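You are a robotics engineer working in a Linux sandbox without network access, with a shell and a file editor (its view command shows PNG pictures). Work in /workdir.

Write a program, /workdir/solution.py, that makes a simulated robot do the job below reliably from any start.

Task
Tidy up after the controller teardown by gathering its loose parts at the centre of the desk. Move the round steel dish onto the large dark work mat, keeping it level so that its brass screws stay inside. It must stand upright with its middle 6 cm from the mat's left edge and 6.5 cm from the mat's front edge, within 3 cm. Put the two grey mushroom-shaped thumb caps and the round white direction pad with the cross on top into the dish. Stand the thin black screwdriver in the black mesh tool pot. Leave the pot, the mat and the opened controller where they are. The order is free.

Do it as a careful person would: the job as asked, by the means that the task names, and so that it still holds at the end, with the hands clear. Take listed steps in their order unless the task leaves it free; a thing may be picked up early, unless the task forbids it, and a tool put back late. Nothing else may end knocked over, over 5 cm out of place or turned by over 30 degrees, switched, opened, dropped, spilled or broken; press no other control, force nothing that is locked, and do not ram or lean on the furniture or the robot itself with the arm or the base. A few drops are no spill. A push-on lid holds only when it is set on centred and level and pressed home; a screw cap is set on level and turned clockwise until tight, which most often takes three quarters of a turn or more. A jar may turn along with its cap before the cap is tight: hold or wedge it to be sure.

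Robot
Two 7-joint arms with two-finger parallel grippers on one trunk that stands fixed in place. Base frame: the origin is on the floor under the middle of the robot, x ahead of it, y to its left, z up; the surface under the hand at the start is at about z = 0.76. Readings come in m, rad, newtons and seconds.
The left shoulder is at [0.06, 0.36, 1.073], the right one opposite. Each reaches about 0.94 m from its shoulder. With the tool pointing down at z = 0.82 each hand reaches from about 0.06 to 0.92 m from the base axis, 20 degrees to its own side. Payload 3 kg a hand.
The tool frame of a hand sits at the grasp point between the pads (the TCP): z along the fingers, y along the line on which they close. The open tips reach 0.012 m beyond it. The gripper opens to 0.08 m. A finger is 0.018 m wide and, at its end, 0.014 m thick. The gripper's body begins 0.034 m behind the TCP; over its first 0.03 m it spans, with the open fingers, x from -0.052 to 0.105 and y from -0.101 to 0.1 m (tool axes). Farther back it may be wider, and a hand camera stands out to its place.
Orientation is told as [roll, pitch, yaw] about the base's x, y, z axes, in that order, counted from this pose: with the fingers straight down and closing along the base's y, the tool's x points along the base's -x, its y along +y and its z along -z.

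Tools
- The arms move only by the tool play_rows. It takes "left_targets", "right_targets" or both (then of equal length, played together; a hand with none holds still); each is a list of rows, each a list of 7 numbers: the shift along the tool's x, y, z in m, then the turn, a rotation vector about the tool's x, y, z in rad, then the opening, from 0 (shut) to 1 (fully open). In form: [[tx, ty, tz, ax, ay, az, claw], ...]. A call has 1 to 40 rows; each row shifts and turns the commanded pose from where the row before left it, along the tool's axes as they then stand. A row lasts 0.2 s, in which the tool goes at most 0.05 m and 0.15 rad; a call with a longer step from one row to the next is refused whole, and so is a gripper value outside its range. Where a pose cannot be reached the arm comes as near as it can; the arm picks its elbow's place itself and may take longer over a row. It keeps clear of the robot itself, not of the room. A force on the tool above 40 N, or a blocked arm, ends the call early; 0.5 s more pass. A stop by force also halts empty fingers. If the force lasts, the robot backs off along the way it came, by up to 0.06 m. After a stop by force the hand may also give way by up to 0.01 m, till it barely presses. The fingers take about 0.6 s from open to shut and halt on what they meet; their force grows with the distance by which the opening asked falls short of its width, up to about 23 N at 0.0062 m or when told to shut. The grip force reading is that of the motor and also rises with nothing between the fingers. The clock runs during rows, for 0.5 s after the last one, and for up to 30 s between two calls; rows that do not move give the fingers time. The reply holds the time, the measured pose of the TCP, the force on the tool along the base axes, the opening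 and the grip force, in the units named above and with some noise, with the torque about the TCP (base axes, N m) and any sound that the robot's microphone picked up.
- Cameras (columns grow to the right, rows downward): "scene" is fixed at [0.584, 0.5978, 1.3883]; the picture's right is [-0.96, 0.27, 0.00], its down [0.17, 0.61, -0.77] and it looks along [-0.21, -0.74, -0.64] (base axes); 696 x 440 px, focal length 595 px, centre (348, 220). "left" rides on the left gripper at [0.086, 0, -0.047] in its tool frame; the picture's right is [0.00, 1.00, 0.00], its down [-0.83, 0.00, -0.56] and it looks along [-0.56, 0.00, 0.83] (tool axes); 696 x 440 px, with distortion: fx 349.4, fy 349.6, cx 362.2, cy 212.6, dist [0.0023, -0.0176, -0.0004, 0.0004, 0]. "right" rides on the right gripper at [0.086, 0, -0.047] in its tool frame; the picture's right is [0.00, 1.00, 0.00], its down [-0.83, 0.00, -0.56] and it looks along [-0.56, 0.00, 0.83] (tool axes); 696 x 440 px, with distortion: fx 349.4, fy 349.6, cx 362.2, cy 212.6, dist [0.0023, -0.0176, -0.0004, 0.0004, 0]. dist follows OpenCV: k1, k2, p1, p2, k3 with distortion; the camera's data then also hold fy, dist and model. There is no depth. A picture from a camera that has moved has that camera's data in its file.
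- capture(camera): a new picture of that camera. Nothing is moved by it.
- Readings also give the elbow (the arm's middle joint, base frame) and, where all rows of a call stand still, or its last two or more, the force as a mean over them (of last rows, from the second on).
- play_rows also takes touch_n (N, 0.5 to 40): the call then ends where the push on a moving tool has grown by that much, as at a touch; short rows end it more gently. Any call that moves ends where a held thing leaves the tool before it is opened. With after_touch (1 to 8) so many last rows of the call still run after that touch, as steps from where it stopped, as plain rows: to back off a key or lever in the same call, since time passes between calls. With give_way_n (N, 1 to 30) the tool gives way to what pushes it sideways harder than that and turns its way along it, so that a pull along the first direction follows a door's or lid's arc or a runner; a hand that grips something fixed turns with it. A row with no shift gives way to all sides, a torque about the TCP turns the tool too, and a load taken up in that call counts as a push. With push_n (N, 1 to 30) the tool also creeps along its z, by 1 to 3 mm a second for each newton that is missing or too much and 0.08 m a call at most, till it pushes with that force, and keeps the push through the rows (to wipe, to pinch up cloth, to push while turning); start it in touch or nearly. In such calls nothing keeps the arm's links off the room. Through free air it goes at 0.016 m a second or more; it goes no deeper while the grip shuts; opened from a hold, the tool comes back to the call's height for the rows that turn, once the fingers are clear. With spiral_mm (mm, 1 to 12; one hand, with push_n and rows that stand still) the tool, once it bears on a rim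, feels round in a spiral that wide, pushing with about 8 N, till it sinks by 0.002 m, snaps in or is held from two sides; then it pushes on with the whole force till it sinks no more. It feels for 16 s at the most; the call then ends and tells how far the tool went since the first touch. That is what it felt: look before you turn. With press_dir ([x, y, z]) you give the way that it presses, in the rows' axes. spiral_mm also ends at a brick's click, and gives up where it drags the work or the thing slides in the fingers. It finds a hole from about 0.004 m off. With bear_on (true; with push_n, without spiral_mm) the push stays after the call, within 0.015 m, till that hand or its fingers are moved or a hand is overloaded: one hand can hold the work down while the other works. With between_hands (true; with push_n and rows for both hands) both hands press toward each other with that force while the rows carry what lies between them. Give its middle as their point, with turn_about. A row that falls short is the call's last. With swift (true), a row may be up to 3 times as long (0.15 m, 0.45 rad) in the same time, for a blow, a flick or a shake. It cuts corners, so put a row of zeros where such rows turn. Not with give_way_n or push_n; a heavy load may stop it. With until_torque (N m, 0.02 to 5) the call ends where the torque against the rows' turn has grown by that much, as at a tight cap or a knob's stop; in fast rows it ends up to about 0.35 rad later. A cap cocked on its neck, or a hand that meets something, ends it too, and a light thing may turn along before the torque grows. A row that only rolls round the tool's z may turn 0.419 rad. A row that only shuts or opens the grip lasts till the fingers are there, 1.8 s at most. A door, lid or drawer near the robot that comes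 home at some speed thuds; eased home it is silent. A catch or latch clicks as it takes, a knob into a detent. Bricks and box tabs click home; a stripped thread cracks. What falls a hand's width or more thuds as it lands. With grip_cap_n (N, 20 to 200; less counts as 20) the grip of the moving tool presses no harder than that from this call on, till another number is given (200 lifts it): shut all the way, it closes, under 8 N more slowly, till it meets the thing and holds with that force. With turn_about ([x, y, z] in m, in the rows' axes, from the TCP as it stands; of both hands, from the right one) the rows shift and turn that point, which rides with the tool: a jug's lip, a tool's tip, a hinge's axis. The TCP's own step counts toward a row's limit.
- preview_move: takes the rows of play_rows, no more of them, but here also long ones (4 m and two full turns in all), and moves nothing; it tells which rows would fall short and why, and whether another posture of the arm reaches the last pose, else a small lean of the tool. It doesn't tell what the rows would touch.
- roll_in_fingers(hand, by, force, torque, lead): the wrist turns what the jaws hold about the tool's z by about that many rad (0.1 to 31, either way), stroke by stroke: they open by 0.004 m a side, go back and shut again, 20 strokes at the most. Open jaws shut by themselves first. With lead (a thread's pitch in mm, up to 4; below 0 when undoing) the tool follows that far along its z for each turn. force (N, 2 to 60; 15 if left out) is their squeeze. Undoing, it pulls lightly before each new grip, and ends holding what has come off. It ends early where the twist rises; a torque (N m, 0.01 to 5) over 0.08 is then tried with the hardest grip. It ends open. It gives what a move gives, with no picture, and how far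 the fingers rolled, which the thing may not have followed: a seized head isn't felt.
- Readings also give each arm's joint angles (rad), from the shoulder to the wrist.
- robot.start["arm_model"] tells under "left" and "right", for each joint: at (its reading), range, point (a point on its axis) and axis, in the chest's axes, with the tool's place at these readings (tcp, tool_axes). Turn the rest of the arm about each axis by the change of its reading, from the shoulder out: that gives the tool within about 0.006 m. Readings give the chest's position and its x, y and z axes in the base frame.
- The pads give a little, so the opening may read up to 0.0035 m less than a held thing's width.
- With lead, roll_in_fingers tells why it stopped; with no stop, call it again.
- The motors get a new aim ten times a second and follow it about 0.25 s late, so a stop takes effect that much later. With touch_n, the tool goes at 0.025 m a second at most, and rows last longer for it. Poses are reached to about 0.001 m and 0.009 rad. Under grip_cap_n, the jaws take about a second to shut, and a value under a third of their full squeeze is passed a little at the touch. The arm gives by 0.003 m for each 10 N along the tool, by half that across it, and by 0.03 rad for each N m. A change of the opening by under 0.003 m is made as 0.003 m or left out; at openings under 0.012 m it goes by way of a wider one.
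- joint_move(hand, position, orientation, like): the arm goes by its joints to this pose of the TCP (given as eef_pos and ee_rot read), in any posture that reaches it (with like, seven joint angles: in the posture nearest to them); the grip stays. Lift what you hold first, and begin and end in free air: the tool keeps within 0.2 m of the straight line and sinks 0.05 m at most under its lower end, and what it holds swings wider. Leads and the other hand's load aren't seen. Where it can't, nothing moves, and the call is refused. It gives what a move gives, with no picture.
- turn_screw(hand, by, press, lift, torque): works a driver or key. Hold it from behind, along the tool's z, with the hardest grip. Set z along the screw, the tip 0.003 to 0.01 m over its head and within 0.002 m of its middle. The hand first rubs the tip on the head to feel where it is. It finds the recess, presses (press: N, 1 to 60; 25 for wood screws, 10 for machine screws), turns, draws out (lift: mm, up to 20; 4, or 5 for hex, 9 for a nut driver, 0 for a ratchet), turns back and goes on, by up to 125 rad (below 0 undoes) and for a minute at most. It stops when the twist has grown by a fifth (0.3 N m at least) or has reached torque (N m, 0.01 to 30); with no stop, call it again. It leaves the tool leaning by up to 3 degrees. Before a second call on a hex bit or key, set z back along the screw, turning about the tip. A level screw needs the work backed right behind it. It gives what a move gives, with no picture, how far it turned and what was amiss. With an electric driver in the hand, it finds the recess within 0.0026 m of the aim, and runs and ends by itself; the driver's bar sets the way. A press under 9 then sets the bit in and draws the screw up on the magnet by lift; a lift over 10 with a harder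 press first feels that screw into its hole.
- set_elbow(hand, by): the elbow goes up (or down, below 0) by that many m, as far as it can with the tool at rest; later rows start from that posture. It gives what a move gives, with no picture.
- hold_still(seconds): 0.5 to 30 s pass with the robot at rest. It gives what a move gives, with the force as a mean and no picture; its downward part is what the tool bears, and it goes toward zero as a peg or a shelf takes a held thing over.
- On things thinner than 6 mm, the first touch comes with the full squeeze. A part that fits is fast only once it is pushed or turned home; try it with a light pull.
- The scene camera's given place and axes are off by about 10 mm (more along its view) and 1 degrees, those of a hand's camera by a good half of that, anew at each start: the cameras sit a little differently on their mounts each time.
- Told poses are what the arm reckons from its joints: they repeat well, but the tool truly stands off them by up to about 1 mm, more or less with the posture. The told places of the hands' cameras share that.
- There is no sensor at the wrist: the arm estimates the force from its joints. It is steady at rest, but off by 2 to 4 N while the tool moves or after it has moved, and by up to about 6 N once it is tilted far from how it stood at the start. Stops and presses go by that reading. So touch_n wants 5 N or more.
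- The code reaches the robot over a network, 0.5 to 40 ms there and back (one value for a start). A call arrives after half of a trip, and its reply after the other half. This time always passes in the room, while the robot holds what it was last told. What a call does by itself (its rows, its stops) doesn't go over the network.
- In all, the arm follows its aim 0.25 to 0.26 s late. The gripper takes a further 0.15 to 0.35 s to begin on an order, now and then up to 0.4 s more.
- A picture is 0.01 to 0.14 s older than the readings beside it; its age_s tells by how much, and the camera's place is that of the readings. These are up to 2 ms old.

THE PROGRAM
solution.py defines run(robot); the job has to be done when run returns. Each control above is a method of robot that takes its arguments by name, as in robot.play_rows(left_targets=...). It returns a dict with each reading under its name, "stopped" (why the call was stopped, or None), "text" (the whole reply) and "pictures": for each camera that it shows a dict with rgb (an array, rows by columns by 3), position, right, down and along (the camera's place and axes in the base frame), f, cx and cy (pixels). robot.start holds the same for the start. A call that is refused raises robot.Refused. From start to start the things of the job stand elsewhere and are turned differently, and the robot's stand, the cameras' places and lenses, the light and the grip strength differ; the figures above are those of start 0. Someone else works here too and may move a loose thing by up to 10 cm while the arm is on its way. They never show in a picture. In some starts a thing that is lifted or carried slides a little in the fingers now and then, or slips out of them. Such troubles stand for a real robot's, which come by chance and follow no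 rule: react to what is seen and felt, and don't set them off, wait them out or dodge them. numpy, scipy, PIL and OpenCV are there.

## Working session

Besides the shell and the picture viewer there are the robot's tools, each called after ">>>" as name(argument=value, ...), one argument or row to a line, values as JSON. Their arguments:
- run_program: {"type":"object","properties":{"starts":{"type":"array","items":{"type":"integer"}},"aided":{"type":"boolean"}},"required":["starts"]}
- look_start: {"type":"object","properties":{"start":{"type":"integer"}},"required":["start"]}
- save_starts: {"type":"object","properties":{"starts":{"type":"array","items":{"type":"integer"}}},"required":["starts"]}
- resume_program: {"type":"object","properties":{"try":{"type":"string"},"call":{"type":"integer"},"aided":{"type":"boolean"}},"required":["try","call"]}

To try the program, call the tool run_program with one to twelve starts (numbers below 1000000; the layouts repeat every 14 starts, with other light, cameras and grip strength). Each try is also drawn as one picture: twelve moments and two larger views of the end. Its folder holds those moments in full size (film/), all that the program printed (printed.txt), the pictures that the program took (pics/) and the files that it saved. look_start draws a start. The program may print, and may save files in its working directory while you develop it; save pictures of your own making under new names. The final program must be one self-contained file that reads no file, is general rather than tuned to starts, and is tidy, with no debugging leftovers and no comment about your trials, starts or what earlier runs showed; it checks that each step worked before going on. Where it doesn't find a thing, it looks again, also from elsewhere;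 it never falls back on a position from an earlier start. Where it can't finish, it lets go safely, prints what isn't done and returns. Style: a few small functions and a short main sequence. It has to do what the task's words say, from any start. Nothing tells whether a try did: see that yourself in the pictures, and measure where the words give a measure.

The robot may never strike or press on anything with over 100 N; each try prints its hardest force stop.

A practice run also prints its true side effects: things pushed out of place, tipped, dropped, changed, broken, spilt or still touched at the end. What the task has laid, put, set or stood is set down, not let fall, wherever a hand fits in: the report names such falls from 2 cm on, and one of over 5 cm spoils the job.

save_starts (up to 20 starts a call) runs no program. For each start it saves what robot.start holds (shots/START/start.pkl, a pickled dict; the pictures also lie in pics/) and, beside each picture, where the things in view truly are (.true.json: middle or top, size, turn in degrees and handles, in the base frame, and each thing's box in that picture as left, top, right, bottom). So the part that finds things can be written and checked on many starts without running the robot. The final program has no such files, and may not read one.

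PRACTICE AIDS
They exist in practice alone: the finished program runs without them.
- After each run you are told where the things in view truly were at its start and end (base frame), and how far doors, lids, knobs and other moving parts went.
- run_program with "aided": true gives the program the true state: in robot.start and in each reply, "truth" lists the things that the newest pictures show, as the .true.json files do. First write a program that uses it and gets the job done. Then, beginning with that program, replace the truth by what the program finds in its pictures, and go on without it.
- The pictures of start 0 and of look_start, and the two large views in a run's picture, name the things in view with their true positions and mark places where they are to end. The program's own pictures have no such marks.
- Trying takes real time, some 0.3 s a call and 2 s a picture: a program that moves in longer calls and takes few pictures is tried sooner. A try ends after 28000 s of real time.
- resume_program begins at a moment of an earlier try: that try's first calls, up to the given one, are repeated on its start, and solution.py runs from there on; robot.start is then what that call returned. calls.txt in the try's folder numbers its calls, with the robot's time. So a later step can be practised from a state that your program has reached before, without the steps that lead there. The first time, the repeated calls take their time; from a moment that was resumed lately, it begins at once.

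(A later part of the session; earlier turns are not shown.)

```bash
cd /workdir && cat dev/build.sh && sed -n 1,360p dev/main.py
```

```text
#!/bin/sh
cd /workdir
if [ "$1" = clean ]; then cp dev/main.py solution.py; else cat dev/main.py dev/hooks.py > solution.py; echo "$1" >> solution.py; fi
python3 -m py_compile solution.py && wc -l dev/main.py
"""Put the thumb caps and the pad in the dish, the screwdriver in the pot and the dish on the mat.

Everything is found with the hand cameras. A place is (x, y) in the base frame, a height counts from the
desk top, and a pose is (x, y, z, roll, pitch, yaw) with its angles in degrees.
"""
import contextlib
import itertools

import cv2
import numpy as np
from scipy.optimize import least_squares
from scipy.spatial.transform import Rotation

DESK = 0.76
MAT, MAT_WIDTH = 0.003, 0.3                      # the mat's thickness and width
SAFE = 0.18                                      # height at which the hand clears all that it works with
PARTS = 3                                        # two thumb caps and the direction pad
TRIES = 5
CELL = 0.001                                     # grain of the plan views
FINGER_ROW = 305                                 # the fingers fill the picture below this row
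CAMERA = np.array([0.086, 0, -0.048])            # in the tool frame
SIGHT = 24.4                                     # degrees from the tool's z to the middle of the free picture
FINGERTIP = np.array([0, 0, 0.0115])
HAND = np.array([point for box in (              # points on the fingers, the body, its box and the camera
    ((-0.009, 0.009), (-0.035, -0.02, 0.02, 0.035), (0.011,)),
    ((-0.012, 0.012), (-0.046, 0, 0.046), (-0.015,)),
    ((-0.021, 0.021), np.linspace(-0.1, 0.1, 9), (-0.034, -0.12)),
    ((-0.052, 0.07, 0.108), (-0.02, 0.02), (-0.046,))) for point in itertools.product(*box)])

DISH_RINGS = {0.024: ((0.05, 0.8), (0.0535, -0.45)), 0.012: ((0.042, 0.25),)}  # height: (radius, weight)
POT_RINGS = {0.097: ((0.039, 0.55), (0.044, -0.3)), 0.004: ((0.038, 0.45),)}
PART_RADIUS = 0.0125
DISH_FLOOR = 0.017                               # height of its inner floor, with the screws on it
DRIVER_OUTLINE = (                               # handle, shaft and butt: (from, to, inner, outer) on it and off it
    ((-0.065, -0.005, 0, 0.006), (-0.065, -0.005, 0.008, 0.016)),
    ((0.005, 0.06, 0, 0.0025), (0.006, 0.066, 0.005, 0.012)),
    ((-0.068, -0.056, 0, 0.005), (-0.084, -0.072, 0, 0.005)))
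DRIVER_TIP = np.array([0.0946, 0, 0.0662])       # in the tool frame, once the handle is gripped
GOAL = (0.065, 0.06)                             # the dish's middle from the mat's front and left edge
DISH_SIDE = 110                                  # bearing of the stretch of rim that is kept free for the fingers


class Trouble(Exception):
    """A step did not work."""


def check(condition, trouble):
    if not condition:
        raise Trouble(trouble)


# Geometry

def heading(angle):
    return np.array([np.cos(np.radians(angle)), np.sin(np.radians(angle))])


def bearing(way):
    return np.degrees(np.arctan2(way[1], way[0]))


def apart(a, b):
    return np.hypot(a[0] - b[0], a[1] - b[1])


def nearest(places, spot, within=np.inf):
    return min((p for p in places if apart(p, spot) < within), key=lambda p: apart(p, spot), default=None)


def pose_at(place, height, yaw, pitch=0, roll=0):
    return np.array([place[0], place[1], DESK + height, roll, pitch, yaw], float)


def axes(pose):
    return Rotation.from_euler("xyz", pose[3:], degrees=True).as_matrix() @ np.diag([-1.0, 1, -1])


def shifted(pose, x=0, y=0, z=0):
    return pose + [x, y, z, 0, 0, 0]


def raised(pose, height):
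    return shifted(pose, z=max(0, DESK + height - pose[2]))


def placing(point, pose):
    """The pose that brings a point of the tool to where the given pose has the TCP."""
    return shifted(pose, *-axes(pose) @ point)


def viewpoint(place, distance, yaw, slant):
    sight = np.array([-np.sin(np.radians(SIGHT)), 0, np.cos(np.radians(SIGHT))])
    return placing(CAMERA + distance * sight, pose_at(place, 0, yaw, SIGHT - slant))


def steps(poses, stride, turn):
    """Short steps through the poses, with a halt at each corner."""
    path = []
    for a, b in zip(poses, poses[1:]):
        count = int(max(np.linalg.norm((b - a)[:3]) / stride, np.abs(b - a)[3:].sum() / turn)) + 1
        if np.abs(b - a).max() > 1e-6:
            path += list(np.linspace(a, b, count + 1))
    return path or list(poses)


def clearance(poses, obstacles):
    """The least gap between the hand at these poses and upright cylinders (place, radius, height)."""
    points = np.vstack([pose[:3] + HAND @ axes(pose).T for pose in poses]).T
    return min((np.maximum(apart(points, place) - radius, points[2] - DESK - height).min()
                for place, radius, height in obstacles), default=1)


# Seeing

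def square(centre, half):
    ticks = np.arange(-round(half / CELL), round(half / CELL) + 1) * CELL
    return np.dstack(np.meshgrid(centre[0] + ticks, centre[1] + ticks, indexing="ij"))


def blur(image, sigma):
    return cv2.GaussianBlur(image, (0, 0), sigma)


def morph(image, operation, size):
    return cv2.morphologyEx(np.float32(image), operation, cv2.getStructuringElement(cv2.MORPH_ELLIPSE, (size, size)))


def correlate(image, kernel):
    return cv2.filter2D(np.float32(image), -1, np.float32(kernel), borderType=cv2.BORDER_CONSTANT)


def blobs(mask, gap, width):
    """The patches of a mask, largest first, with narrow gaps filled and thin bits removed."""
    count, labels = cv2.connectedComponents(np.uint8(morph(morph(mask, cv2.MORPH_CLOSE, gap), cv2.MORPH_OPEN, width)))
    return sorted((labels == k for k in range(1, count)), key=lambda blob: -blob.sum())


def peaks(score, grid, least):
    """The summits of a score map that reach this much, highest first."""
    summits = (score > least) & (score == cv2.dilate(score, np.ones((25, 25))))
    return list(grid[summits][np.argsort(-score[summits])])


class View:
    """A hand camera's picture, which can be redrawn as a plan of the desk at any height."""

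    def __init__(self, picture, mount):
        self.picture = picture
        self.remount(mount)
        distance = (DESK - self.place[2]) / self.frame[2, 2]
        self.grid = square(self.place + distance * self.frame[:, 2], min(0.9 * abs(distance), 0.3))

    def remount(self, mount):
        """Allow for the shift and turn by which the camera sits off its told place."""
        frame = np.column_stack([self.picture[key] for key in ("right", "down", "along")])
        self.place = self.picture["position"] + frame @ mount[:3]
        self.frame = frame @ Rotation.from_rotvec(mount[3:]).as_matrix()

    def rays(self, places, height=0):
        return (np.insert(places, 2, DESK + height, axis=-1) - self.place) @ self.frame

    def on_desk(self, rays):
        rays = rays @ self.frame.T
        return self.place[:2] + rays[:, :2] * (DESK - self.place[2]) / rays[:, 2:]

    def plan(self, height, sigma=1.2):
        """The logarithm of red, green and blue over the grid, and which cells are in sight."""
        picture, rays = self.picture, self.rays(self.grid, height)
        x, y = np.moveaxis(rays[..., :2] / np.maximum(rays[..., 2:], 1e-3), -1, 0)
        k1, k2, p1, p2, k3 = picture.get("dist", np.zeros(5))
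        r2 = np.minimum(x * x + y * y, 2.5)
        gain = 1 + r2 * (k1 + r2 * (k2 + r2 * k3)) + 2 * (p1 * y + p2 * x)
        u = np.float32((x * gain + p2 * r2) * picture["f"] + picture["cx"])
        v = np.float32((y * gain + p1 * r2) * picture.get("fy", picture["f"]) + picture["cy"])
        seen = (u > 1) & (u < picture["rgb"].shape[1] - 2) & (v > 1) & (v < FINGER_ROW) & (self.grid[..., 0] > 0.28)
        rgb = cv2.remap(np.float32(picture["rgb"]), u, v, cv2.INTER_LINEAR, borderMode=cv2.BORDER_REPLICATE)
        return np.moveaxis(np.log(blur(rgb, sigma) + 1.5), -1, 0), seen

    def colours(self, height):
        """Lightness and warmth (red over green and blue), both counted from the wood nearby."""
        logs, seen = self.plan(height)
        light, warmth = logs.mean(0), logs[0] - logs[1:].mean(0)
        wood = bright = seen & (light >= np.percentile(light[seen], 90) - 0.8)
        for _ in range(2):
            share = cv2.blur(np.float32(wood), (81, 81)) + 0.1
            both = [x - (cv2.blur(wood * x, (81, 81)) + 0.1 * np.median(x[bright])) / share for x in (light, warmth)]
            wood = bright & (np.abs(both[1]) < 0.09)
        return *both, seen


def grain_matches(a, b, reach, half=14):
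    """Pairs of places at which two views on the same grid show the same patch of the desk."""
    (first, seen_a), (second, seen_b) = a.plan(0, 0.8), b.plan(0, 0.8)
    first, second = (light - blur(light, 5) for light in (first.max(0), second.max(0)))
    shared, wide = cv2.erode(np.uint8(seen_a & seen_b), np.ones((2 * half + 1,) * 2)), half + reach
    for i, j in itertools.product(range(wide, len(first) - wide, half), repeat=2):
        if shared[i, j]:
            fit = cv2.matchTemplate(second[i - wide:i + wide + 1, j - wide:j + wide + 1],
                                    first[i - half:i + half + 1, j - half:j + half + 1], cv2.TM_CCOEFF_NORMED)
            best = k, n = np.unravel_index(fit.argmax(), fit.shape)
            if fit[best] > 0.6 and 0 < min(best) and max(best) < 2 * reach:
                rest = [(p - r) / (2 * (p - 2 * q + r) - 1e-9) for p, q, r in (fit[k - 1:k + 2, n], fit[k, n - 1:n + 2])]
                yield a.grid[i, j], a.grid[i, j] + CELL * (np.add(best, rest) - reach)


def camera_mount(views, spot):
    """The camera's shift and turn on the hand for which its views of the wood grain agree."""
    def misfit(mount):
        for view in views:
            view.remount(mount)
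        gaps = [(a.on_desk(rays_a) - b.on_desk(rays_b)).ravel() for a, rays_a, b, rays_b in pairs]
        return np.concatenate([*gaps, 0.1 * mount[:3], 0.05 * mount[3:]])

    mount = np.zeros(6)
    for view in views:
        view.grid = square(spot, 0.27)
    for reach in (26, 4):
        pairs = []
        for a, b in itertools.combinations(views, 2):
            places = np.reshape(list(grain_matches(a, b, reach)), (-1, 2, 2))
            pairs.append((a, a.rays(places[:, 0]), b, b.rays(places[:, 1])))
        for loss in ("soft_l1", "cauchy"):
            mount = least_squares(misfit, mount, loss=loss, f_scale=0.0005).x
    return mount


def roundness(view, rings, floor=0):
    """For each cell, how well the edges around it follow these rings."""
    offset, score = square((0, 0), 0.058) @ [1, 1j], 0
    for height, circles in rings.items():
        logs, seen = view.plan(floor + height, 0.7)
        tones = logs.mean(0), 5 * blur(logs[0] - logs[1:].mean(0), 0.7)
        slopes = np.array([cv2.Sobel(tone, -1, 0, 1) + 1j * cv2.Sobel(tone, -1, 1, 0) for tone in tones])
        edges = seen * (slopes ** 2).sum(0) / ((np.abs(slopes) ** 2).sum(0) + 0.5)
        bands = [(np.exp(-((np.abs(offset) - radius) / 0.0013) ** 2), weight) for radius, weight in circles]
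        kernel = sum(weight * band / band.sum() for band, weight in bands) * np.exp(2j * np.angle(offset))
        score = score + correlate(edges.real, kernel.real) + correlate(edges.imag, kernel.imag)
    return score


def find_dish(view, strictness=1):
    score = np.maximum(roundness(view, DISH_RINGS), roundness(view, DISH_RINGS, MAT))
    return peaks(score, view.grid, 0.3 * strictness)


def find_pot(view, strictness=1):
    return peaks(roundness(view, POT_RINGS), view.grid, 0.38 * strictness)


def find_parts(view, strictness=1):
    """Grey or white things of the size of a thumb cap, placed by the edge that faces the camera."""
    light, warmth, seen = view.colours(0.002)
    inside = morph(np.pad(seen, 1), cv2.MORPH_ERODE, 7)[1:-1, 1:-1]
    places = []
    for blob in blobs(seen & (light > -2.4) & (warmth < -0.1) & (warmth > -0.5), 7, 11):
        cells = view.grid[blob]
        middle = cells.mean(0)
        short, long = sorted(cv2.minAreaRect(np.float32(cells))[1])
        slant, away = apart(middle, view.place) / (view.place[2] - DESK), heading(bearing(middle - view.place[:2]))
        contrast = np.median(np.abs(warmth[morph(blob, cv2.MORPH_DILATE, 13) > blob] - np.median(warmth[blob])))
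        if inside[blob].all() and contrast > 0.1 and 0.015 * strictness < short < 0.032 and long < 0.035 + 0.02 * slant:
            places.append(middle + (((cells - middle) @ away).min() + PART_RADIUS - 0.001) * away)
    return places


def find_driver(view, strictness=1):
    """The lying screwdriver's middle and the bearing of its tip: it is duller than wood and than the mat."""
    light, warmth, seen = view.colours(0.009)
    logs, _ = view.plan(0.009)
    teal = logs[1:].mean(0) - logs[0]
    mat = np.median(np.append(teal[seen & (teal > 0.35)], 0.55))
    black = np.clip(np.minimum((mat - teal - 0.12) / 0.18, (-0.06 - warmth) / 0.1), 0, 1)
    black = np.where(seen, black * (logs.mean(0) > 1.8) * (light < -0.1), 0.3)[::2, ::2]
    offset, found = square((0, 0), 0.086)[::2, ::2], []
    for angle in range(0, 360, 4):
        along, across = offset @ heading(angle), np.abs(offset @ heading(angle + 90))
        masks = [[(along > start) & (along < end) & (across >= inner) & (across < outer)
                  for start, end, inner, outer in boxes] for boxes in DRIVER_OUTLINE]
        scores = [correlate(black, on / on.sum() - off / off.sum()) for on, off in masks]
        found.append((np.min(scores, 0) + np.mean(scores, 0)) / 2)
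    turned = np.dstack([view.grid[::2, ::2], 4 * np.argmax(found, 0)])
    return peaks(np.max(found, 0), turned, 0.55 * strictness)


def find_mat(view):
    """The dish's goal, measured from the mat's front left corner, and the bearing of the mat's far side."""
    light, warmth, seen = view.colours(MAT)
    for blob in blobs(seen & (light < -0.8) & (warmth < -0.35), 5, 15)[:1]:
        corners = cv2.boxPoints(cv2.minAreaRect(np.float32(view.grid[blob])))
        corners = np.roll(corners, -np.argmax(corners @ [-1, 1]), 0)
        right, back = sorted(corners[[1, 3]] - corners[0], key=lambda side: side[1])
        if np.hypot(*right) > 0.2 and np.hypot(*back) > 0.1 and seen[apart(view.grid.T, corners[0]).T < 0.012].sum() > 430:
            turn = bearing(back)
            return [np.append(corners[0] + GOAL[0] * heading(turn) + GOAL[1] * heading(turn - 90), turn)]
    return []


def find_controller(view):
    (red, green, blue), _ = view.plan(0.04)
    return [view.grid[blob].mean(0) for blob in blobs(np.minimum(red, blue) > green + 0.3, 21, 31)[:1]]


def parts_in_dish(view, dish):
    """Discs whose lightness drops sharply all round, which tells them from the glints of the steel."""
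    def at(radius, angle):
        return np.roll(light, np.int32(np.round(radius * heading(angle))), (0, 1))

    view.grid = square(dish, 0.05)
    light = morph(view.plan(0.027, 0.7)[0].mean(0), cv2.MORPH_CLOSE, 7)
    drops = [np.max([at(r, angle) - at(r + 3, angle) for r in range(7, 13)], 0) for angle in range(0, 360, 20)]
    score = blur(np.clip(drops, 0, 0.5).mean(0), 1.5) * (apart(view.grid.T, dish).T < 0.035)
    return peaks(np.float32(score), view.grid, 0.345)


def changed_area(before, after, place, radius, height):
    """How much of a level disc looks different in two views, in square metres."""
    before.grid = after.grid = square(place, radius)
    change = np.abs(before.plan(height, 2)[0].mean(0) - after.plan(height, 2)[0].mean(0))
    return ((change > 0.35) & (apart(after.grid.T, place).T < radius)).sum() * CELL ** 2


# Moving

class Arm:
    def __init__(self, robot, name, side):
        self.robot, self.name, self.side = robot, name, side
        self.reply, self.opening, self.yaw = robot.start, 0.08, 0
        self.posture = self.read("joint angles")
        self.mount, self.views, self.trail = np.zeros(6), [], []

    def read(self, key):
        return self.reply[f"{self.name}_{key}"]

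    def pose(self):
        pose = np.append(self.read("eef_pos"), np.degrees(self.read("ee_rot")))
        pose[5] += 360 * round((self.yaw - pose[5]) / 360)
        return pose

    def azimuth(self, place):
        """The bearing of a place from this arm's shoulder."""
        return bearing(place[:2] - np.array([0.06, 0.36 * self.side]))

    def rows(self, path):
        turns = [Rotation.from_matrix(axes(a).T @ axes(b)).as_rotvec() for a, b in zip(path, path[1:])]
        return [[*map(float, axes(a).T @ (b - a)[:3]), *map(float, turn), self.opening / 0.08]
                for a, b, turn in zip(path, path[1:], turns)]

    def play(self, rows, **options):
        self.reply = self.robot.play_rows(**{f"{self.name}_targets": rows}, **options)
        return self.reply["stopped"]

    def move(self, *poses, stride=0.04, turn=8, slack=0.006, **options):
        """Go through the poses and end within slack of the last. Only an awaited touch may stop the move."""
        path = steps([self.pose(), *poses], stride, turn)
        for first in range(0, len(path) - 1, 40):
            piece = path[first:first + 41]
            stopped = self.play(self.rows(piece), **options)
            reached = min(range(len(piece)), key=lambda k: np.linalg.norm(piece[k][:3] - self.read("eef_pos")))
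            self.yaw = piece[reached if stopped else -1][5]
            self.trail += piece[:reached + 1]
```

```bash
cd /workdir && sed -n 360,700p dev/main.py
```

```text
            self.trail += piece[:reached + 1]
            if stopped:
                check("touch_n" in options and "left the tool" not in stopped, stopped)
                break
        error = self.pose() - poses[-1]
        check(np.linalg.norm(error[:3]) < slack and np.abs(error[3:]).max() < 600 * slack, "the hand did not get there")

    def route(self, pose):
        """Over the things on the desk, and round the corner nearer the robot, as the lamp stands at the back."""
        start, end = raised(self.pose(), SAFE), raised(pose, SAFE)
        near, far = sorted((start, end), key=lambda each: each[0])
        return start, shifted(far, x=near[0] - far[0]), end, pose

    def travel(self, pose, **options):
        self.move(*self.route(pose), **options)

    def reaches(self, pose):
        rows = self.rows(steps([self.pose(), *self.route(pose)], 0.2, 60))
        return "in reach" in self.robot.preview_move(**{f"{self.name}_targets": rows})["text"]

    def choose(self, poses, obstacles):
        """The first of the poses that keeps clear of the obstacles and is in reach."""
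        for margin, pose in itertools.product((0.015, 0.002), poses):
            if clearance([pose], obstacles) > margin and self.reaches(pose):
                return pose
        raise Trouble(f"the {self.name} hand has no way to get at it")

    def grip(self, *openings, **options):
        self.opening = openings[-1]
        self.play([[0, 0, 0, 0, 0, 0, opening / 0.08] for opening in (*openings, self.opening)], **options)

    def take(self, force, least, most):
        """Shut the fingers and tell whether they hold something of the right width."""
        self.grip(most, 0, grip_cap_n=force)
        self.trail = []
        return least < self.read("grip_width") < most

    def release(self):
        """Open a little and draw the fingers out lengthwise."""
        self.grip(min(max(self.read("grip_width") + 0.012, self.opening), 0.08))
        self.trail = []
        self.move(shifted(placing([0, 0, 0.055], self.pose()), z=0.015), stride=0.012, slack=0.03)

    def recover(self):
        """Take what is still held back the way it came, let go, and untwist the arm in free air."""
        self.grip(self.opening)
        if self.opening == 0 and self.read("grip_width") > 0.001 and self.trail:
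            with contextlib.suppress(Trouble):
                self.move(*self.trail[::-1], stride=0.02, slack=1)
        if self.pose()[2] < DESK + SAFE:
            self.release()
        self.move(raised(self.pose(), SAFE), slack=1)
        self.park()

    def park(self):
        pose = pose_at((0.38, 0.4 * self.side), 0.33, 0)
        self.travel(pose, slack=1)
        if np.abs(np.subtract(self.read("joint angles"), self.posture))[4] > 1.5:
            self.reply = self.robot.joint_move(hand=self.name, position=list(pose[:3]), orientation=[0, 0, 0], like=self.posture)

    def view(self):
        self.views.append(View(self.robot.capture(camera=self.name)["pictures"][self.name], self.mount))
        return self.views[-1]

    def look_at(self, place, distance=0.27):
        """A view from above, more slanted the farther away the place is."""
        pose = viewpoint(place, distance, 0, np.interp(place[0], (0.42, 0.7), (8, 30)))
        pose[0] = min(pose[0], np.interp(pose[1], (-0.28, -0.2), (0.57, 0.75)))
        self.travel(pose, slack=1)
        return self.view()

    def survey(self):
        """Look over this side of the desk from four places and learn how the camera sits on the hand."""
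        for y, yaw, slant in ((0.2, 55, 28), (0.35, 0, 6), (0.05, 0, 6), (0.2, -55, 28)):
            self.move(viewpoint((0.48, y * self.side), 0.33, yaw * self.side, slant), slack=1)
            self.view()
        self.mount = camera_mount(self.views, (0.48, 0.2 * self.side))
        self.views = [View(view.picture, self.mount) for view in self.views]

    def seek(self, finder, *hints):
        """Find a thing from right above: at the hinted places first, then all over this arm's part of the desk."""
        sweep = [(x, y * self.side) for y, xs in ((0.3, (0.42, 0.56, 0.7)), (0, (0.7, 0.56, 0.42))) for x in xs]
        for spot, distance in [(hint, 0.27) for hint in hints] + [(spot, 0.33) for spot in sweep]:
            for _ in range(3):
                found = nearest(finder(self.look_at(spot, distance)), spot)
                if found is None:
                    break
                if apart(found, spot) < 0.03 and distance < 0.3:
                    return found
                spot, distance = found, 0.27
        raise Trouble("it is nowhere to be seen")

    def close_in(self, finder, place, approach, slack):
        """Approach a thing and look again from there, or failing that from above; if it has been moved, follow it."""
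        confirmed = False
        for _ in range(TRIES):
            pose = approach(place)
            if confirmed or nearest(finder(self.view(), 0.6), place, slack) is not None:
                return place, pose
            before, place = place, self.seek(finder, place)
            confirmed = apart(before, place) < slack
        raise Trouble("it is not where it was seen")


# The job

class Desk:
    """Where things were last seen."""

    def __init__(self, left, right):
        right.park()
        left.park()
        right.survey()
        self.pot = right.seek(find_pot, *sightings(right.views, find_pot))
        self.pot_top = 0.098
        self.drivers = sightings(right.views, find_driver)
        right.park()
        left.survey()
        self.mat = left.seek(find_mat, (0.65, 0.03))
        self.controller = sightings(left.views[-1:], find_controller)
        self.dish = left.seek(self.dishes, *sightings(left.views, self.dishes))
        self.parts = sorted(sightings(right.views + left.views, self.loose_parts), key=lambda part: apart(part, self.dish))
        self.in_dish, self.picked = [], 0

    def on_mat(self, place):
        """How far a place lies behind the mat's front edge and to the right of its left edge."""
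        return GOAL + np.array([heading(self.mat[2]), heading(self.mat[2] - 90)]) @ (place[:2] - self.mat[:2])

    def floor(self, *places):
        """The height of the mat if it lies under or just beside one of the places, else that of the desk."""
        return MAT * any(back > -0.01 and -0.01 < right < MAT_WIDTH + 0.01 for back, right in map(self.on_mat, places))

    def through_pot(self, view, place):
        ray = np.linspace(place, place + (view.place[:2] - place) * self.pot_top / (view.place[2] - DESK), 10)
        return nearest(ray, self.pot, 0.04) is not None

    def dishes(self, view, strictness=1):
        return [dish for dish in find_dish(view, strictness) if not self.through_pot(view, dish)]

    def loose_parts(self, view, strictness=1):
        """Parts outside the dish, on the working area in front of the controller."""
        return [part for part in find_parts(view, strictness) if not self.through_pot(view, part)
                and apart(part, self.dish) > 0.06 and self.on_mat(part)[0] < 0.085 and part[1] > -0.3]

    def room_in_dish(self, radius, side):
        return min([0.024] + [apart(radius * heading(side), part) for part in self.in_dish])

    def tall_things(self):
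        return [(self.pot, 0.045, self.pot_top)] + [(place, 0.07, 0.045) for place in self.controller]

    def things_beside(self, spot):
        small = [(self.dish, 0.05, 0.024)] + [(part, PART_RADIUS, 0.02) for part in self.parts]
        return self.tall_things() + [thing for thing in small if apart(thing[0], spot) > 0.02]


def sightings(views, finder):
    """The different places at which the finder sees its thing in these views."""
    places = []
    for place in itertools.chain(*map(finder, views[::-1])):
        if nearest(places, place, 0.02) is None:
            places.append(place)
    return places


def pick_part(arm, desk):
    """Grip a standing cap by its head and anything flatter near the desk, and return the height of the grip."""
    def approach(part):
        yaws = arm.azimuth(part) + np.array(sorted(range(-165, 91, 15), key=lambda turn: abs(turn - 10)))
        grasps = [pose_at(part, height + desk.floor(*part + np.outer([-0.028, 0.028], heading(yaw + 90))), yaw, lean)
                  for lean, height in ((0, 0.014), (-20, 0.0155)) for yaw in yaws]
        grasp = arm.choose(sorted(grasps, key=lambda pose: pose[2]), desk.things_beside(part))
        arm.opening = 0.042
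        arm.travel(placing([0, 0, 0.066], grasp))
        return grasp

    part = arm.seek(desk.loose_parts, *desk.parts)
    desk.parts = [each for each in desk.parts if apart(each, part) > 0.02] + [part]
    part, grasp = arm.close_in(desk.loose_parts, part, approach, 0.007)
    for pose in (raised(grasp, desk.floor(part) + 0.0225), grasp):
        arm.move(pose, stride=0.006, touch_n=10, slack=0.004)
        if arm.take(20, 0.004, 0.03):
            desk.parts, desk.picked = [each for each in desk.parts if apart(each, part) > 0.02], desk.picked + 1
            return pose[2] - DESK - desk.floor(part)
        arm.grip(0.042)
    raise Trouble("the fingers missed the part")


def drop_off_part(arm, desk, grip):
    """Carry the part as low as the pot allows and set it down on a free spot in the dish."""
    def approach(dish):
        hover = pose_at(dish + 0.025 * heading(yaw), grip + 0.05, yaw)
        for height in (grip + 0.045, 0.08, 0.13, SAFE):
            route = raised(arm.pose(), height), raised(hover, height), hover
            if clearance(steps(route[:2], 0.01, 5), desk.tall_things()) > 0.008:
                break
        arm.move(*route, stride=0.03)

    side = max(DISH_SIDE + np.array([180, 75, -75, 0]), key=lambda side: desk.room_in_dish(0.02, side))
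    yaw = (side + 110) % 180 - 110
    desk.dish, _ = arm.close_in(desk.dishes, desk.dish, approach, 0.012)
    slot = pose_at(desk.dish + 0.02 * heading(side), desk.floor(desk.dish) + DISH_FLOOR + grip, yaw)
    arm.move(shifted(slot, z=0.03))
    arm.move(slot, stride=0.005, touch_n=10, slack=0.015)
    arm.opening = 0.032
    arm.release()


def look_into_dish(arm, desk):
    desk.dish = arm.seek(desk.dishes, desk.dish)
    desk.in_dish = [part - desk.dish for part in parts_in_dish(arm.views[-1], desk.dish)[:desk.picked]]


def gather_parts(arm, desk):
    look_into_dish(arm, desk)
    while (count := len(desk.in_dish)) < PARTS:
        drop_off_part(arm, desk, pick_part(arm, desk))
        look_into_dish(arm, desk)
        check(len(desk.in_dish) > count, "the part is not in the dish")


def driver_grasps(desk, driver):
    """Ways to grip the lying screwdriver; only the first, leaning back at the handle's end, can turn it upright."""
    leans, spots = ((30, 0.016), (0, 0.014), (-30, 0.016)), (-0.049, -0.02, 0.02, 0.045)
    for turn, (lean, height), along in itertools.product((180, 0), leans, spots):
        place = driver[:2] + along * heading(driver[2])
        yield pose_at(place, desk.floor(place) + height, min((driver[2] + turn + 125) % 360 - 125, 225), lean)


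def pick_driver(arm, desk):
    """Grip the screwdriver, and return whether it is held so that it can be turned upright."""
    def approach(driver):
        grasps = list(driver_grasps(desk, driver))
        clear_of_lamp = [pose for pose in grasps if pose[4] == 0 or desk.on_mat(placing([0, 0, 0.33], pose))[0] < 0.02]
        grasp = arm.choose(clear_of_lamp, desk.things_beside(driver))
        arm.opening = 0.04
        arm.travel(shifted(grasp, *0.015 * heading(grasp[5]), 0.095))
        return grasp, grasp is grasps[0]

    desk.drivers = [arm.seek(find_driver, *desk.drivers, desk.mat[:2] - [0, 0.17])]
    _, (grasp, by_the_end) = arm.close_in(find_driver, desk.drivers[0], approach, 0.015)
    arm.move(shifted(grasp, z=0.025))
    arm.move(grasp, stride=0.005, touch_n=8, slack=0.004)
    check(arm.take(200, 0.002, 0.015), "the fingers missed the screwdriver")
    return by_the_end


def lay_driver_down(arm, desk):
    """Set the screwdriver down in the open, turned so that the leaning hand can get at it."""
    spots = [np.array([desk.mat[0] - 0.26, y]) for y in (-0.2, -0.1, 0, 0.1)]
    spot = max(spots, key=lambda spot: min(apart(spot, desk.pot), apart(spot, desk.dish), 0.25))
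    pose = pose_at(spot, 0.015, arm.azimuth(spot) - 105, arm.pose()[4])
    arm.travel(shifted(pose, z=0.025))
    arm.move(pose, stride=0.005, touch_n=8, slack=0.01)
    arm.opening = 0.04
    arm.release()
    desk.drivers = [spot]


def stand_driver(arm, desk):
    def approach(pot):
        yaw = arm.azimuth(pot) - 85
        arm.travel(pose_at(pot + 0.055 * heading(yaw), 0.17, yaw, 30))
        return yaw

    def tip_at(aside, height, pitch):
        return placing(DRIVER_TIP, pose_at(desk.pot + aside * heading(yaw), height, yaw, pitch))

    desk.pot = arm.seek(find_pot, desk.pot)
    empty = arm.views[-1]
    if not pick_driver(arm, desk):
        lay_driver_down(arm, desk)
        check(pick_driver(arm, desk), "there is no room to take the screwdriver up")
    desk.pot, yaw = arm.close_in(find_pot, desk.pot, approach, 0.012)
    arm.move(tip_at(-0.04, 0.13, 0), tip_at(-0.015, 0.122, -30), tip_at(0, 0.12, -60))
    arm.move(tip_at(0, 0.075, -60), tip_at(0.012, 0.03, -49), stride=0.02)
    arm.move(tip_at(0.012, -0.006, -49), stride=0.003, touch_n=6, slack=0.03)
    arm.release()
    desk.pot_top = 0.145
    desk.pot = arm.seek(find_pot, desk.pot)
    check(changed_area(empty, arm.views[-1], desk.pot, 0.034, 0.098) > 0.0001, "the screwdriver is not in the pot")


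def move_dish(arm, desk):
    """Pinch the dish's flared wall with the hand leaning out, which holds it level, and carry it just off the desk."""
    def hold(place, rise, lean, side):
        return placing(FINGERTIP, pose_at(place[:2] + 0.0445 * heading(side), 0.015 + rise, side - 90, roll=-lean))

    def approach(dish):
        sides = sorted(DISH_SIDE + np.array([0, 20, -20, 40, -40, 60]), key=lambda side: -desk.room_in_dish(0.037, side))
        grasp = arm.choose([hold(dish, desk.floor(dish), 29, side) for side in sides], desk.tall_things())
        arm.opening = 0.016
        arm.travel(placing([0, 0, 0.045], grasp))
        return grasp

    look_into_dish(arm, desk)
    dish, grasp = arm.close_in(desk.dishes, desk.dish, approach, 0.007)
    desk.dish, side = dish, grasp[5] + 90
    arm.move(grasp, stride=0.005, touch_n=7, slack=0.004)
    check(arm.take(200, 0.0005, 0.007), "the fingers missed the rim")
    arm.move(hold(dish, desk.floor(dish) + 0.004, 32, side), hold(dish, 0.013, 33, side), stride=0.003, turn=1)
    arm.move(hold(desk.mat, 0.013, 33, side), stride=0.008)
    arm.move(hold(desk.mat, MAT + 0.004, 32, side), hold(desk.mat, MAT, 29, side), stride=0.002, turn=1)
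    arm.release()
    desk.dish = arm.seek(desk.dishes, desk.mat)
    desk.mat = next((mat for mat in find_mat(arm.views[-1]) if apart(mat, desk.mat) < 0.04), desk.mat)
    check(apart(desk.dish, desk.mat) < 0.015, "the dish is not at its place")


def persist(what, step, arm, desk):
    """Try a step until it has worked, letting go safely after each failure."""
    for _ in range(TRIES):
        try:
            step(arm, desk)
            return arm.park()
        except (Trouble, arm.robot.Refused) as trouble:
            print(f"Trouble in {what}: {trouble}")
            with contextlib.suppress(Trouble, arm.robot.Refused):
                arm.recover()
    print("Not done:", what)


def run(robot):
    left, right = Arm(robot, "left", 1), Arm(robot, "right", -1)
    try:
        desk = Desk(left, right)
    except (Trouble, robot.Refused) as trouble:
        return print("Nothing is done, as the survey of the desk failed:", trouble)
    persist("putting the parts in the dish", gather_parts, left, desk)
    persist("standing the screwdriver in the pot", stand_driver, right, desk)
    persist("moving the dish onto the mat", move_dish, left, desk)
```

```bash
cd /workdir && cat dev/hooks.py && cat dev/data2.py && cat dev/summ2.py && cat dev/show.py && ls runs | tail -30
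```

```text
# ---- development hooks ----
import pickle as _pickle, sys as _sys, time as _time, traceback as _tb
np.set_printoptions(precision=3, suppress=True, linewidth=220)
_OUT = open("out.txt", "w")
_LOG, _TRUE, _S = [], {}, {}
_print = print
def print(*a):
    _print(*a); _print("PRINT", *a, file=_OUT, flush=True)
def _say(*a): _print(*a, file=_OUT, flush=True)
def _where():
    names = [f.name for f in _tb.extract_stack() if f.filename == __file_name__ and not f.name.startswith('_') and f.name not in ('check', 'call', 'run', 'persist', 'play', 'move', 'view', 'wrapped', '<module>')]
    return '/'.join(names)
__file_name__ = _where.__code__.co_filename
def _watch(r, hand):
    if 'truth' not in r: return
    new = {}
    caps = [t for t in r['truth'] if 'thumb cap' in t['name']]
    for key, name in dict(dish='screw dish', mat='black work mat', driver='precision screwdriver', pot='tool pot', pad='direction pad').items():
        for t in r['truth']:
            if name in t['name']: new[key] = t
    if len(caps) == 2: new['cap0'], new['cap1'] = caps
    elif caps:
        ks = [k for k in ('cap0', 'cap1') if k in _TRUE]
        new[min(ks, key=lambda k: np.linalg.norm(np.subtract(_TRUE[k]['centre'], caps[0]['centre']))) if len(ks) == 2 else 'cap%d' % len(ks)] = caps[0]
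    for k, t in new.items():
        if k in _TRUE and 'centre' in t and (np.linalg.norm(np.subtract(t['centre'], _TRUE[k]['centre'])) > 0.0025 or abs(t['tilt'] - _TRUE[k]['tilt']) > 2):
            p = _S.get(hand)
            _say('        T', k, t['centre'], 'yaw', t['yaw'], 'tilt', t['tilt'], 'in tool', None if p is None else (axes(p).T @ (t['centre'] - p[:3])))
        _TRUE[k] = t
_FAULTS = {}
_PLAN = {}
def _plan(robot):
    global _RNG
    _RNG = np.random.default_rng(int(robot.start['pictures']['scene']['rgb'].sum()))
    for tag, most in _FAULTS.items(): _PLAN[tag] = int(_RNG.integers(1, most + 1))
def _due(kw, hand):
    w = _where()
    if w in _PLAN and kw[hand + '_targets'][0][6] == 0 and len(kw[hand + '_targets']) > 4:
        _PLAN[w] -= 1
        return _PLAN[w] == 0
def _fault(robot, hand, kw):
    key = hand + '_targets'; rows = kw[key]
    r = robot.play_rows(**{key: rows[:int(_RNG.integers(2, len(rows)))]})
    _say('PRINT FAULT', _where(), r[hand + '_eef_pos'])
    robot.play_rows(**{key: [[0] * 6 + [0.4]] * 3})
    r = dict(robot.play_rows(**{key: [[0] * 7] * 2}))
    r['stopped'] = 'injected: the held thing left the tool'
    return r
class _Proxy:
    def __init__(self, robot): self._r, self.start, self.Refused, self.n = robot, robot.start, robot.Refused, 0
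    def __getattr__(self, name):
        def call(**kw):
            hand = kw.get('camera') or kw.get('hand') or ('left' if 'left_targets' in kw else 'right')
            self.n += 1
            try: r = _fault(self._r, hand, kw) if name == 'play_rows' and _due(kw, hand) else getattr(self._r, name)(**kw)
            except self.Refused as e:
                _say(self.n, name, 'REFUSED', e); raise
            if name == 'capture':
                _watch(r, hand)
                _LOG.append(dict(tag=_where(), hand=hand, pic=r['pictures'][hand], truth={k: dict(v) for k, v in _TRUE.items()}, pose=_S.get(hand), n=self.n))
                _say(self.n, 'capture', len(_LOG) - 1, _where())
            elif name == 'preview_move':
                if 'in reach' not in r['text']: _say(self.n, 'preview', r['text'][:90].replace('\n', ' | '))
            else:
                _S[hand] = p = np.r_[r[hand + '_eef_pos'], np.degrees(r[hand + '_ee_rot'])]
                extra = {k: v for k, v in r.items() if not any(x in k for x in ['left_', 'right_', 'chest', 'time', 'text', 'stopped', 'truth', 'pictures', 'joints allow', 'stops so far'])}
                _say(self.n, f"{r['time']:.1f}", hand[0], _where(), p[:3], p[3:].round(), 'w', r[hand + '_grip_width'], 'F', np.round(r[hand + '_force']), 'q567', np.round(r[hand + '_joint angles'][4:], 1), r['stopped'] or '', str(extra)[:200] if extra else '')
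                _watch(r, hand)
            return r
        return call
def _wrap(name):
    f = globals()[name]
    def wrapped(*a):
        _S['peak'] = []; out = f(*a)
        k = dict(find_dish='dish', find_pot='pot', find_driver='driver').get(name)
        err = ''
        if k in _TRUE and out: err = ((out[0][:2] - _TRUE[k]['centre'][:2]) * 1000).round(1)
        if name == 'camera_mount': _S.setdefault('mounts', {})['left' if a[1][1] > 0 else 'right'] = out
        if name == 'find_parts' and _TRUE: err = [min(((p - _TRUE[k]['centre'][:2]) * 1000 for k in ('pad', 'cap0', 'cap1') if k in _TRUE), key=lambda e: np.hypot(*e)).round(1) for p in out]
        _say('     ', name, [np.round(p[:3], 3) for p in out] if isinstance(out, list) else out, 'score', _S['peak'], 'err', err)
        return out
    globals()[name] = wrapped
_peaks = peaks
def peaks(score, grid, least):
    _S['peak'] = np.sort(score[(score > 0.05) & (score == cv2.dilate(score, np.ones((25, 25))))])[::-1][:4].round(2); return _peaks(score, grid, least)
for _n in ('find_dish', 'find_pot', 'find_parts', 'find_driver', 'find_mat', 'find_controller', 'parts_in_dish', 'camera_mount', 'changed_area'): _wrap(_n)
_run = run
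def run(robot):
    _watch(robot.start, 'left'); _plan(robot)
    try: _run(_Proxy(robot))
    except Exception:
        _say(_tb.format_exc()); raise
    finally:
        if len(_S.get('mounts', {})) == 2: _pickle.dump(_S['mounts'], open('mounts.pkl', 'wb'))
        _pickle.dump([{k: v for k, v in l.items() if k != 'pic'} | dict(pic={k: v for k, v in l['pic'].items()}) for l in _LOG], open('log.pkl', 'wb'))
import sys,glob,pickle,os,re; sys.path.insert(0,'/workdir/dev')
import numpy as np
import main
def load(pattern):
    for f in sorted(glob.glob(f'/workdir/runs/{pattern}/log.pkl')):
        L=pickle.load(open(f,'rb'))
        c=f.replace('log.pkl','mounts.pkl')
        if os.path.exists(c): M=pickle.load(open(c,'rb'))
        else:
            M={}
            for h,y in (('left',0.2),('right',-0.2)):
                P=[l['pic'] for l in L if l['tag'].endswith('survey') and l['hand']==h][:3]
                M[h]=main.camera_mount([main.View(p,np.zeros(6)) for p in P],(0.48,y)) if len(P)==3 else np.zeros(6)
            pickle.dump(M,open(c,'wb'))
        for i,l in enumerate(L):
            l['mount']=M[l['hand']]; l['run']=f.split('/')[-2]; l['i']=i
            yield l
def view(d): return main.View(d['pic'],d['mount'])
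def crop(d,centre,half,height,zoom=3):
    import cv2
    v=view(d); v.grid=main.square(centre,half)
    im=np.exp(np.moveaxis(v.plan(height,0.3)[0],0,-1))[...,::-1]
    return cv2.resize(np.uint8(np.clip(im,0,255)),None,fx=zoom,fy=zoom,interpolation=cv2.INTER_CUBIC)
def sheet(ims,cols,out='/workdir/dev/g.png'):
    import cv2
    ims=list(ims)
    while len(ims)%cols: ims.append(0*ims[0])
    cv2.imwrite(out,np.vstack([np.hstack(ims[i:i+cols]) for i in range(0,len(ims),cols)]))
import sys,glob,re,numpy as np
for pat in sys.argv[1:]:
  for f in sorted(glob.glob(f'/workdir/runs/{pat}/out.txt')):
    ev=[]; last={}; ctx=''; held={}; w=None; pos={}
    for line in open(f):
        m=re.match(r'(\d+) ([\d.]+) ([lr]) (\S+) .* w ([\d.]+) F',line)
        if m:
            n,ctx,w=m[1],m[4],float(m[5])
            if 'stopped' in line and 'as much as' not in line: ev.append(f"#{n} {ctx[-30:]} STOP "+line[line.index('stopped'):][:130].strip())
            if 'as much as' in line and 'stand_driver' not in ctx: ev.append(f"#{n} {ctx[-30:]} touch")
            if 'out of reach' in line: ev.append(f"#{n} {ctx[-30:]} short")
            if 'release' in ctx: held={}
        m=re.match(r'\s+T (\w+) (\[.*?\]) yaw (\S+) tilt (\S+) in tool (.*)',line)
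        if m and m[5]!='None':
            k,c,t=m[1],np.array(eval(m[2])),np.array(m[5].strip('[] ').split(),float)
            if np.linalg.norm(t)<0.06 and ('drop_off' in ctx or 'stand_driver' in ctx or (k=='dish' and 'move_dish' in ctx)) and 'release' not in ctx and 'seek' not in ctx:
                if k in held and np.linalg.norm(t-held[k])>0.0025: ev.append(f"#{n} slide {k} {((t-held[k])*1000).round()}")
                held[k]=t
            elif k in pos and np.linalg.norm(c-pos[k])>0.02 and 'move_dish' not in ctx or (k not in pos and np.linalg.norm(t)>0.06 and 'move_dish' not in ctx and k!='pot'): ev.append(f"#{n} {ctx[-30:]} moved {k} {c} tilt {m[4]}")
            pos[k]=c
        if line.startswith('PRINT') and not re.match('PRINT (in dish|changed)',line): ev.append(line[6:80].strip())
        if 'Traceback' in line or 'REFUSED' in line: ev.append(line[:150])
    print(f.split('/')[-2],' | '.join(ev))
import sys, pickle, cv2, numpy as np
run, out, cols, scale = sys.argv[1], sys.argv[2], int(sys.argv[3]), float(sys.argv[4])
L = pickle.load(open(f'runs/{run}/log.pkl', 'rb'))
ims = []
for k in map(int, sys.argv[5:]):
    im = cv2.resize(np.ascontiguousarray(L[k]['pic']['rgb'][..., ::-1]), None, fx=scale, fy=scale, interpolation=cv2.INTER_AREA)
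    cv2.putText(im, f"{k} {L[k]['tag'][-40:]}", (4, 14), 0, 0.45, (0, 255, 255), 1)
    ims.append(im)
while len(ims) % cols: ims.append(0 * ims[0])
cv2.imwrite(out, np.vstack([np.hstack(ims[i:i + cols]) for i in range(0, len(ims), cols)]))
011_start38
011_start39
012_start37
013_start37
014_start37
015_start37
016_start37
017_start40
017_start41
017_start42
017_start43
017_start44
017_start45
018_start46
018_start47
018_start48
018_start49
018_start50
018_start55
019_start49
020_start49
021_start49
022_start48
022_start49
022_start50
022_start51
022_start52
022_start53
022_start54
022_start55
```

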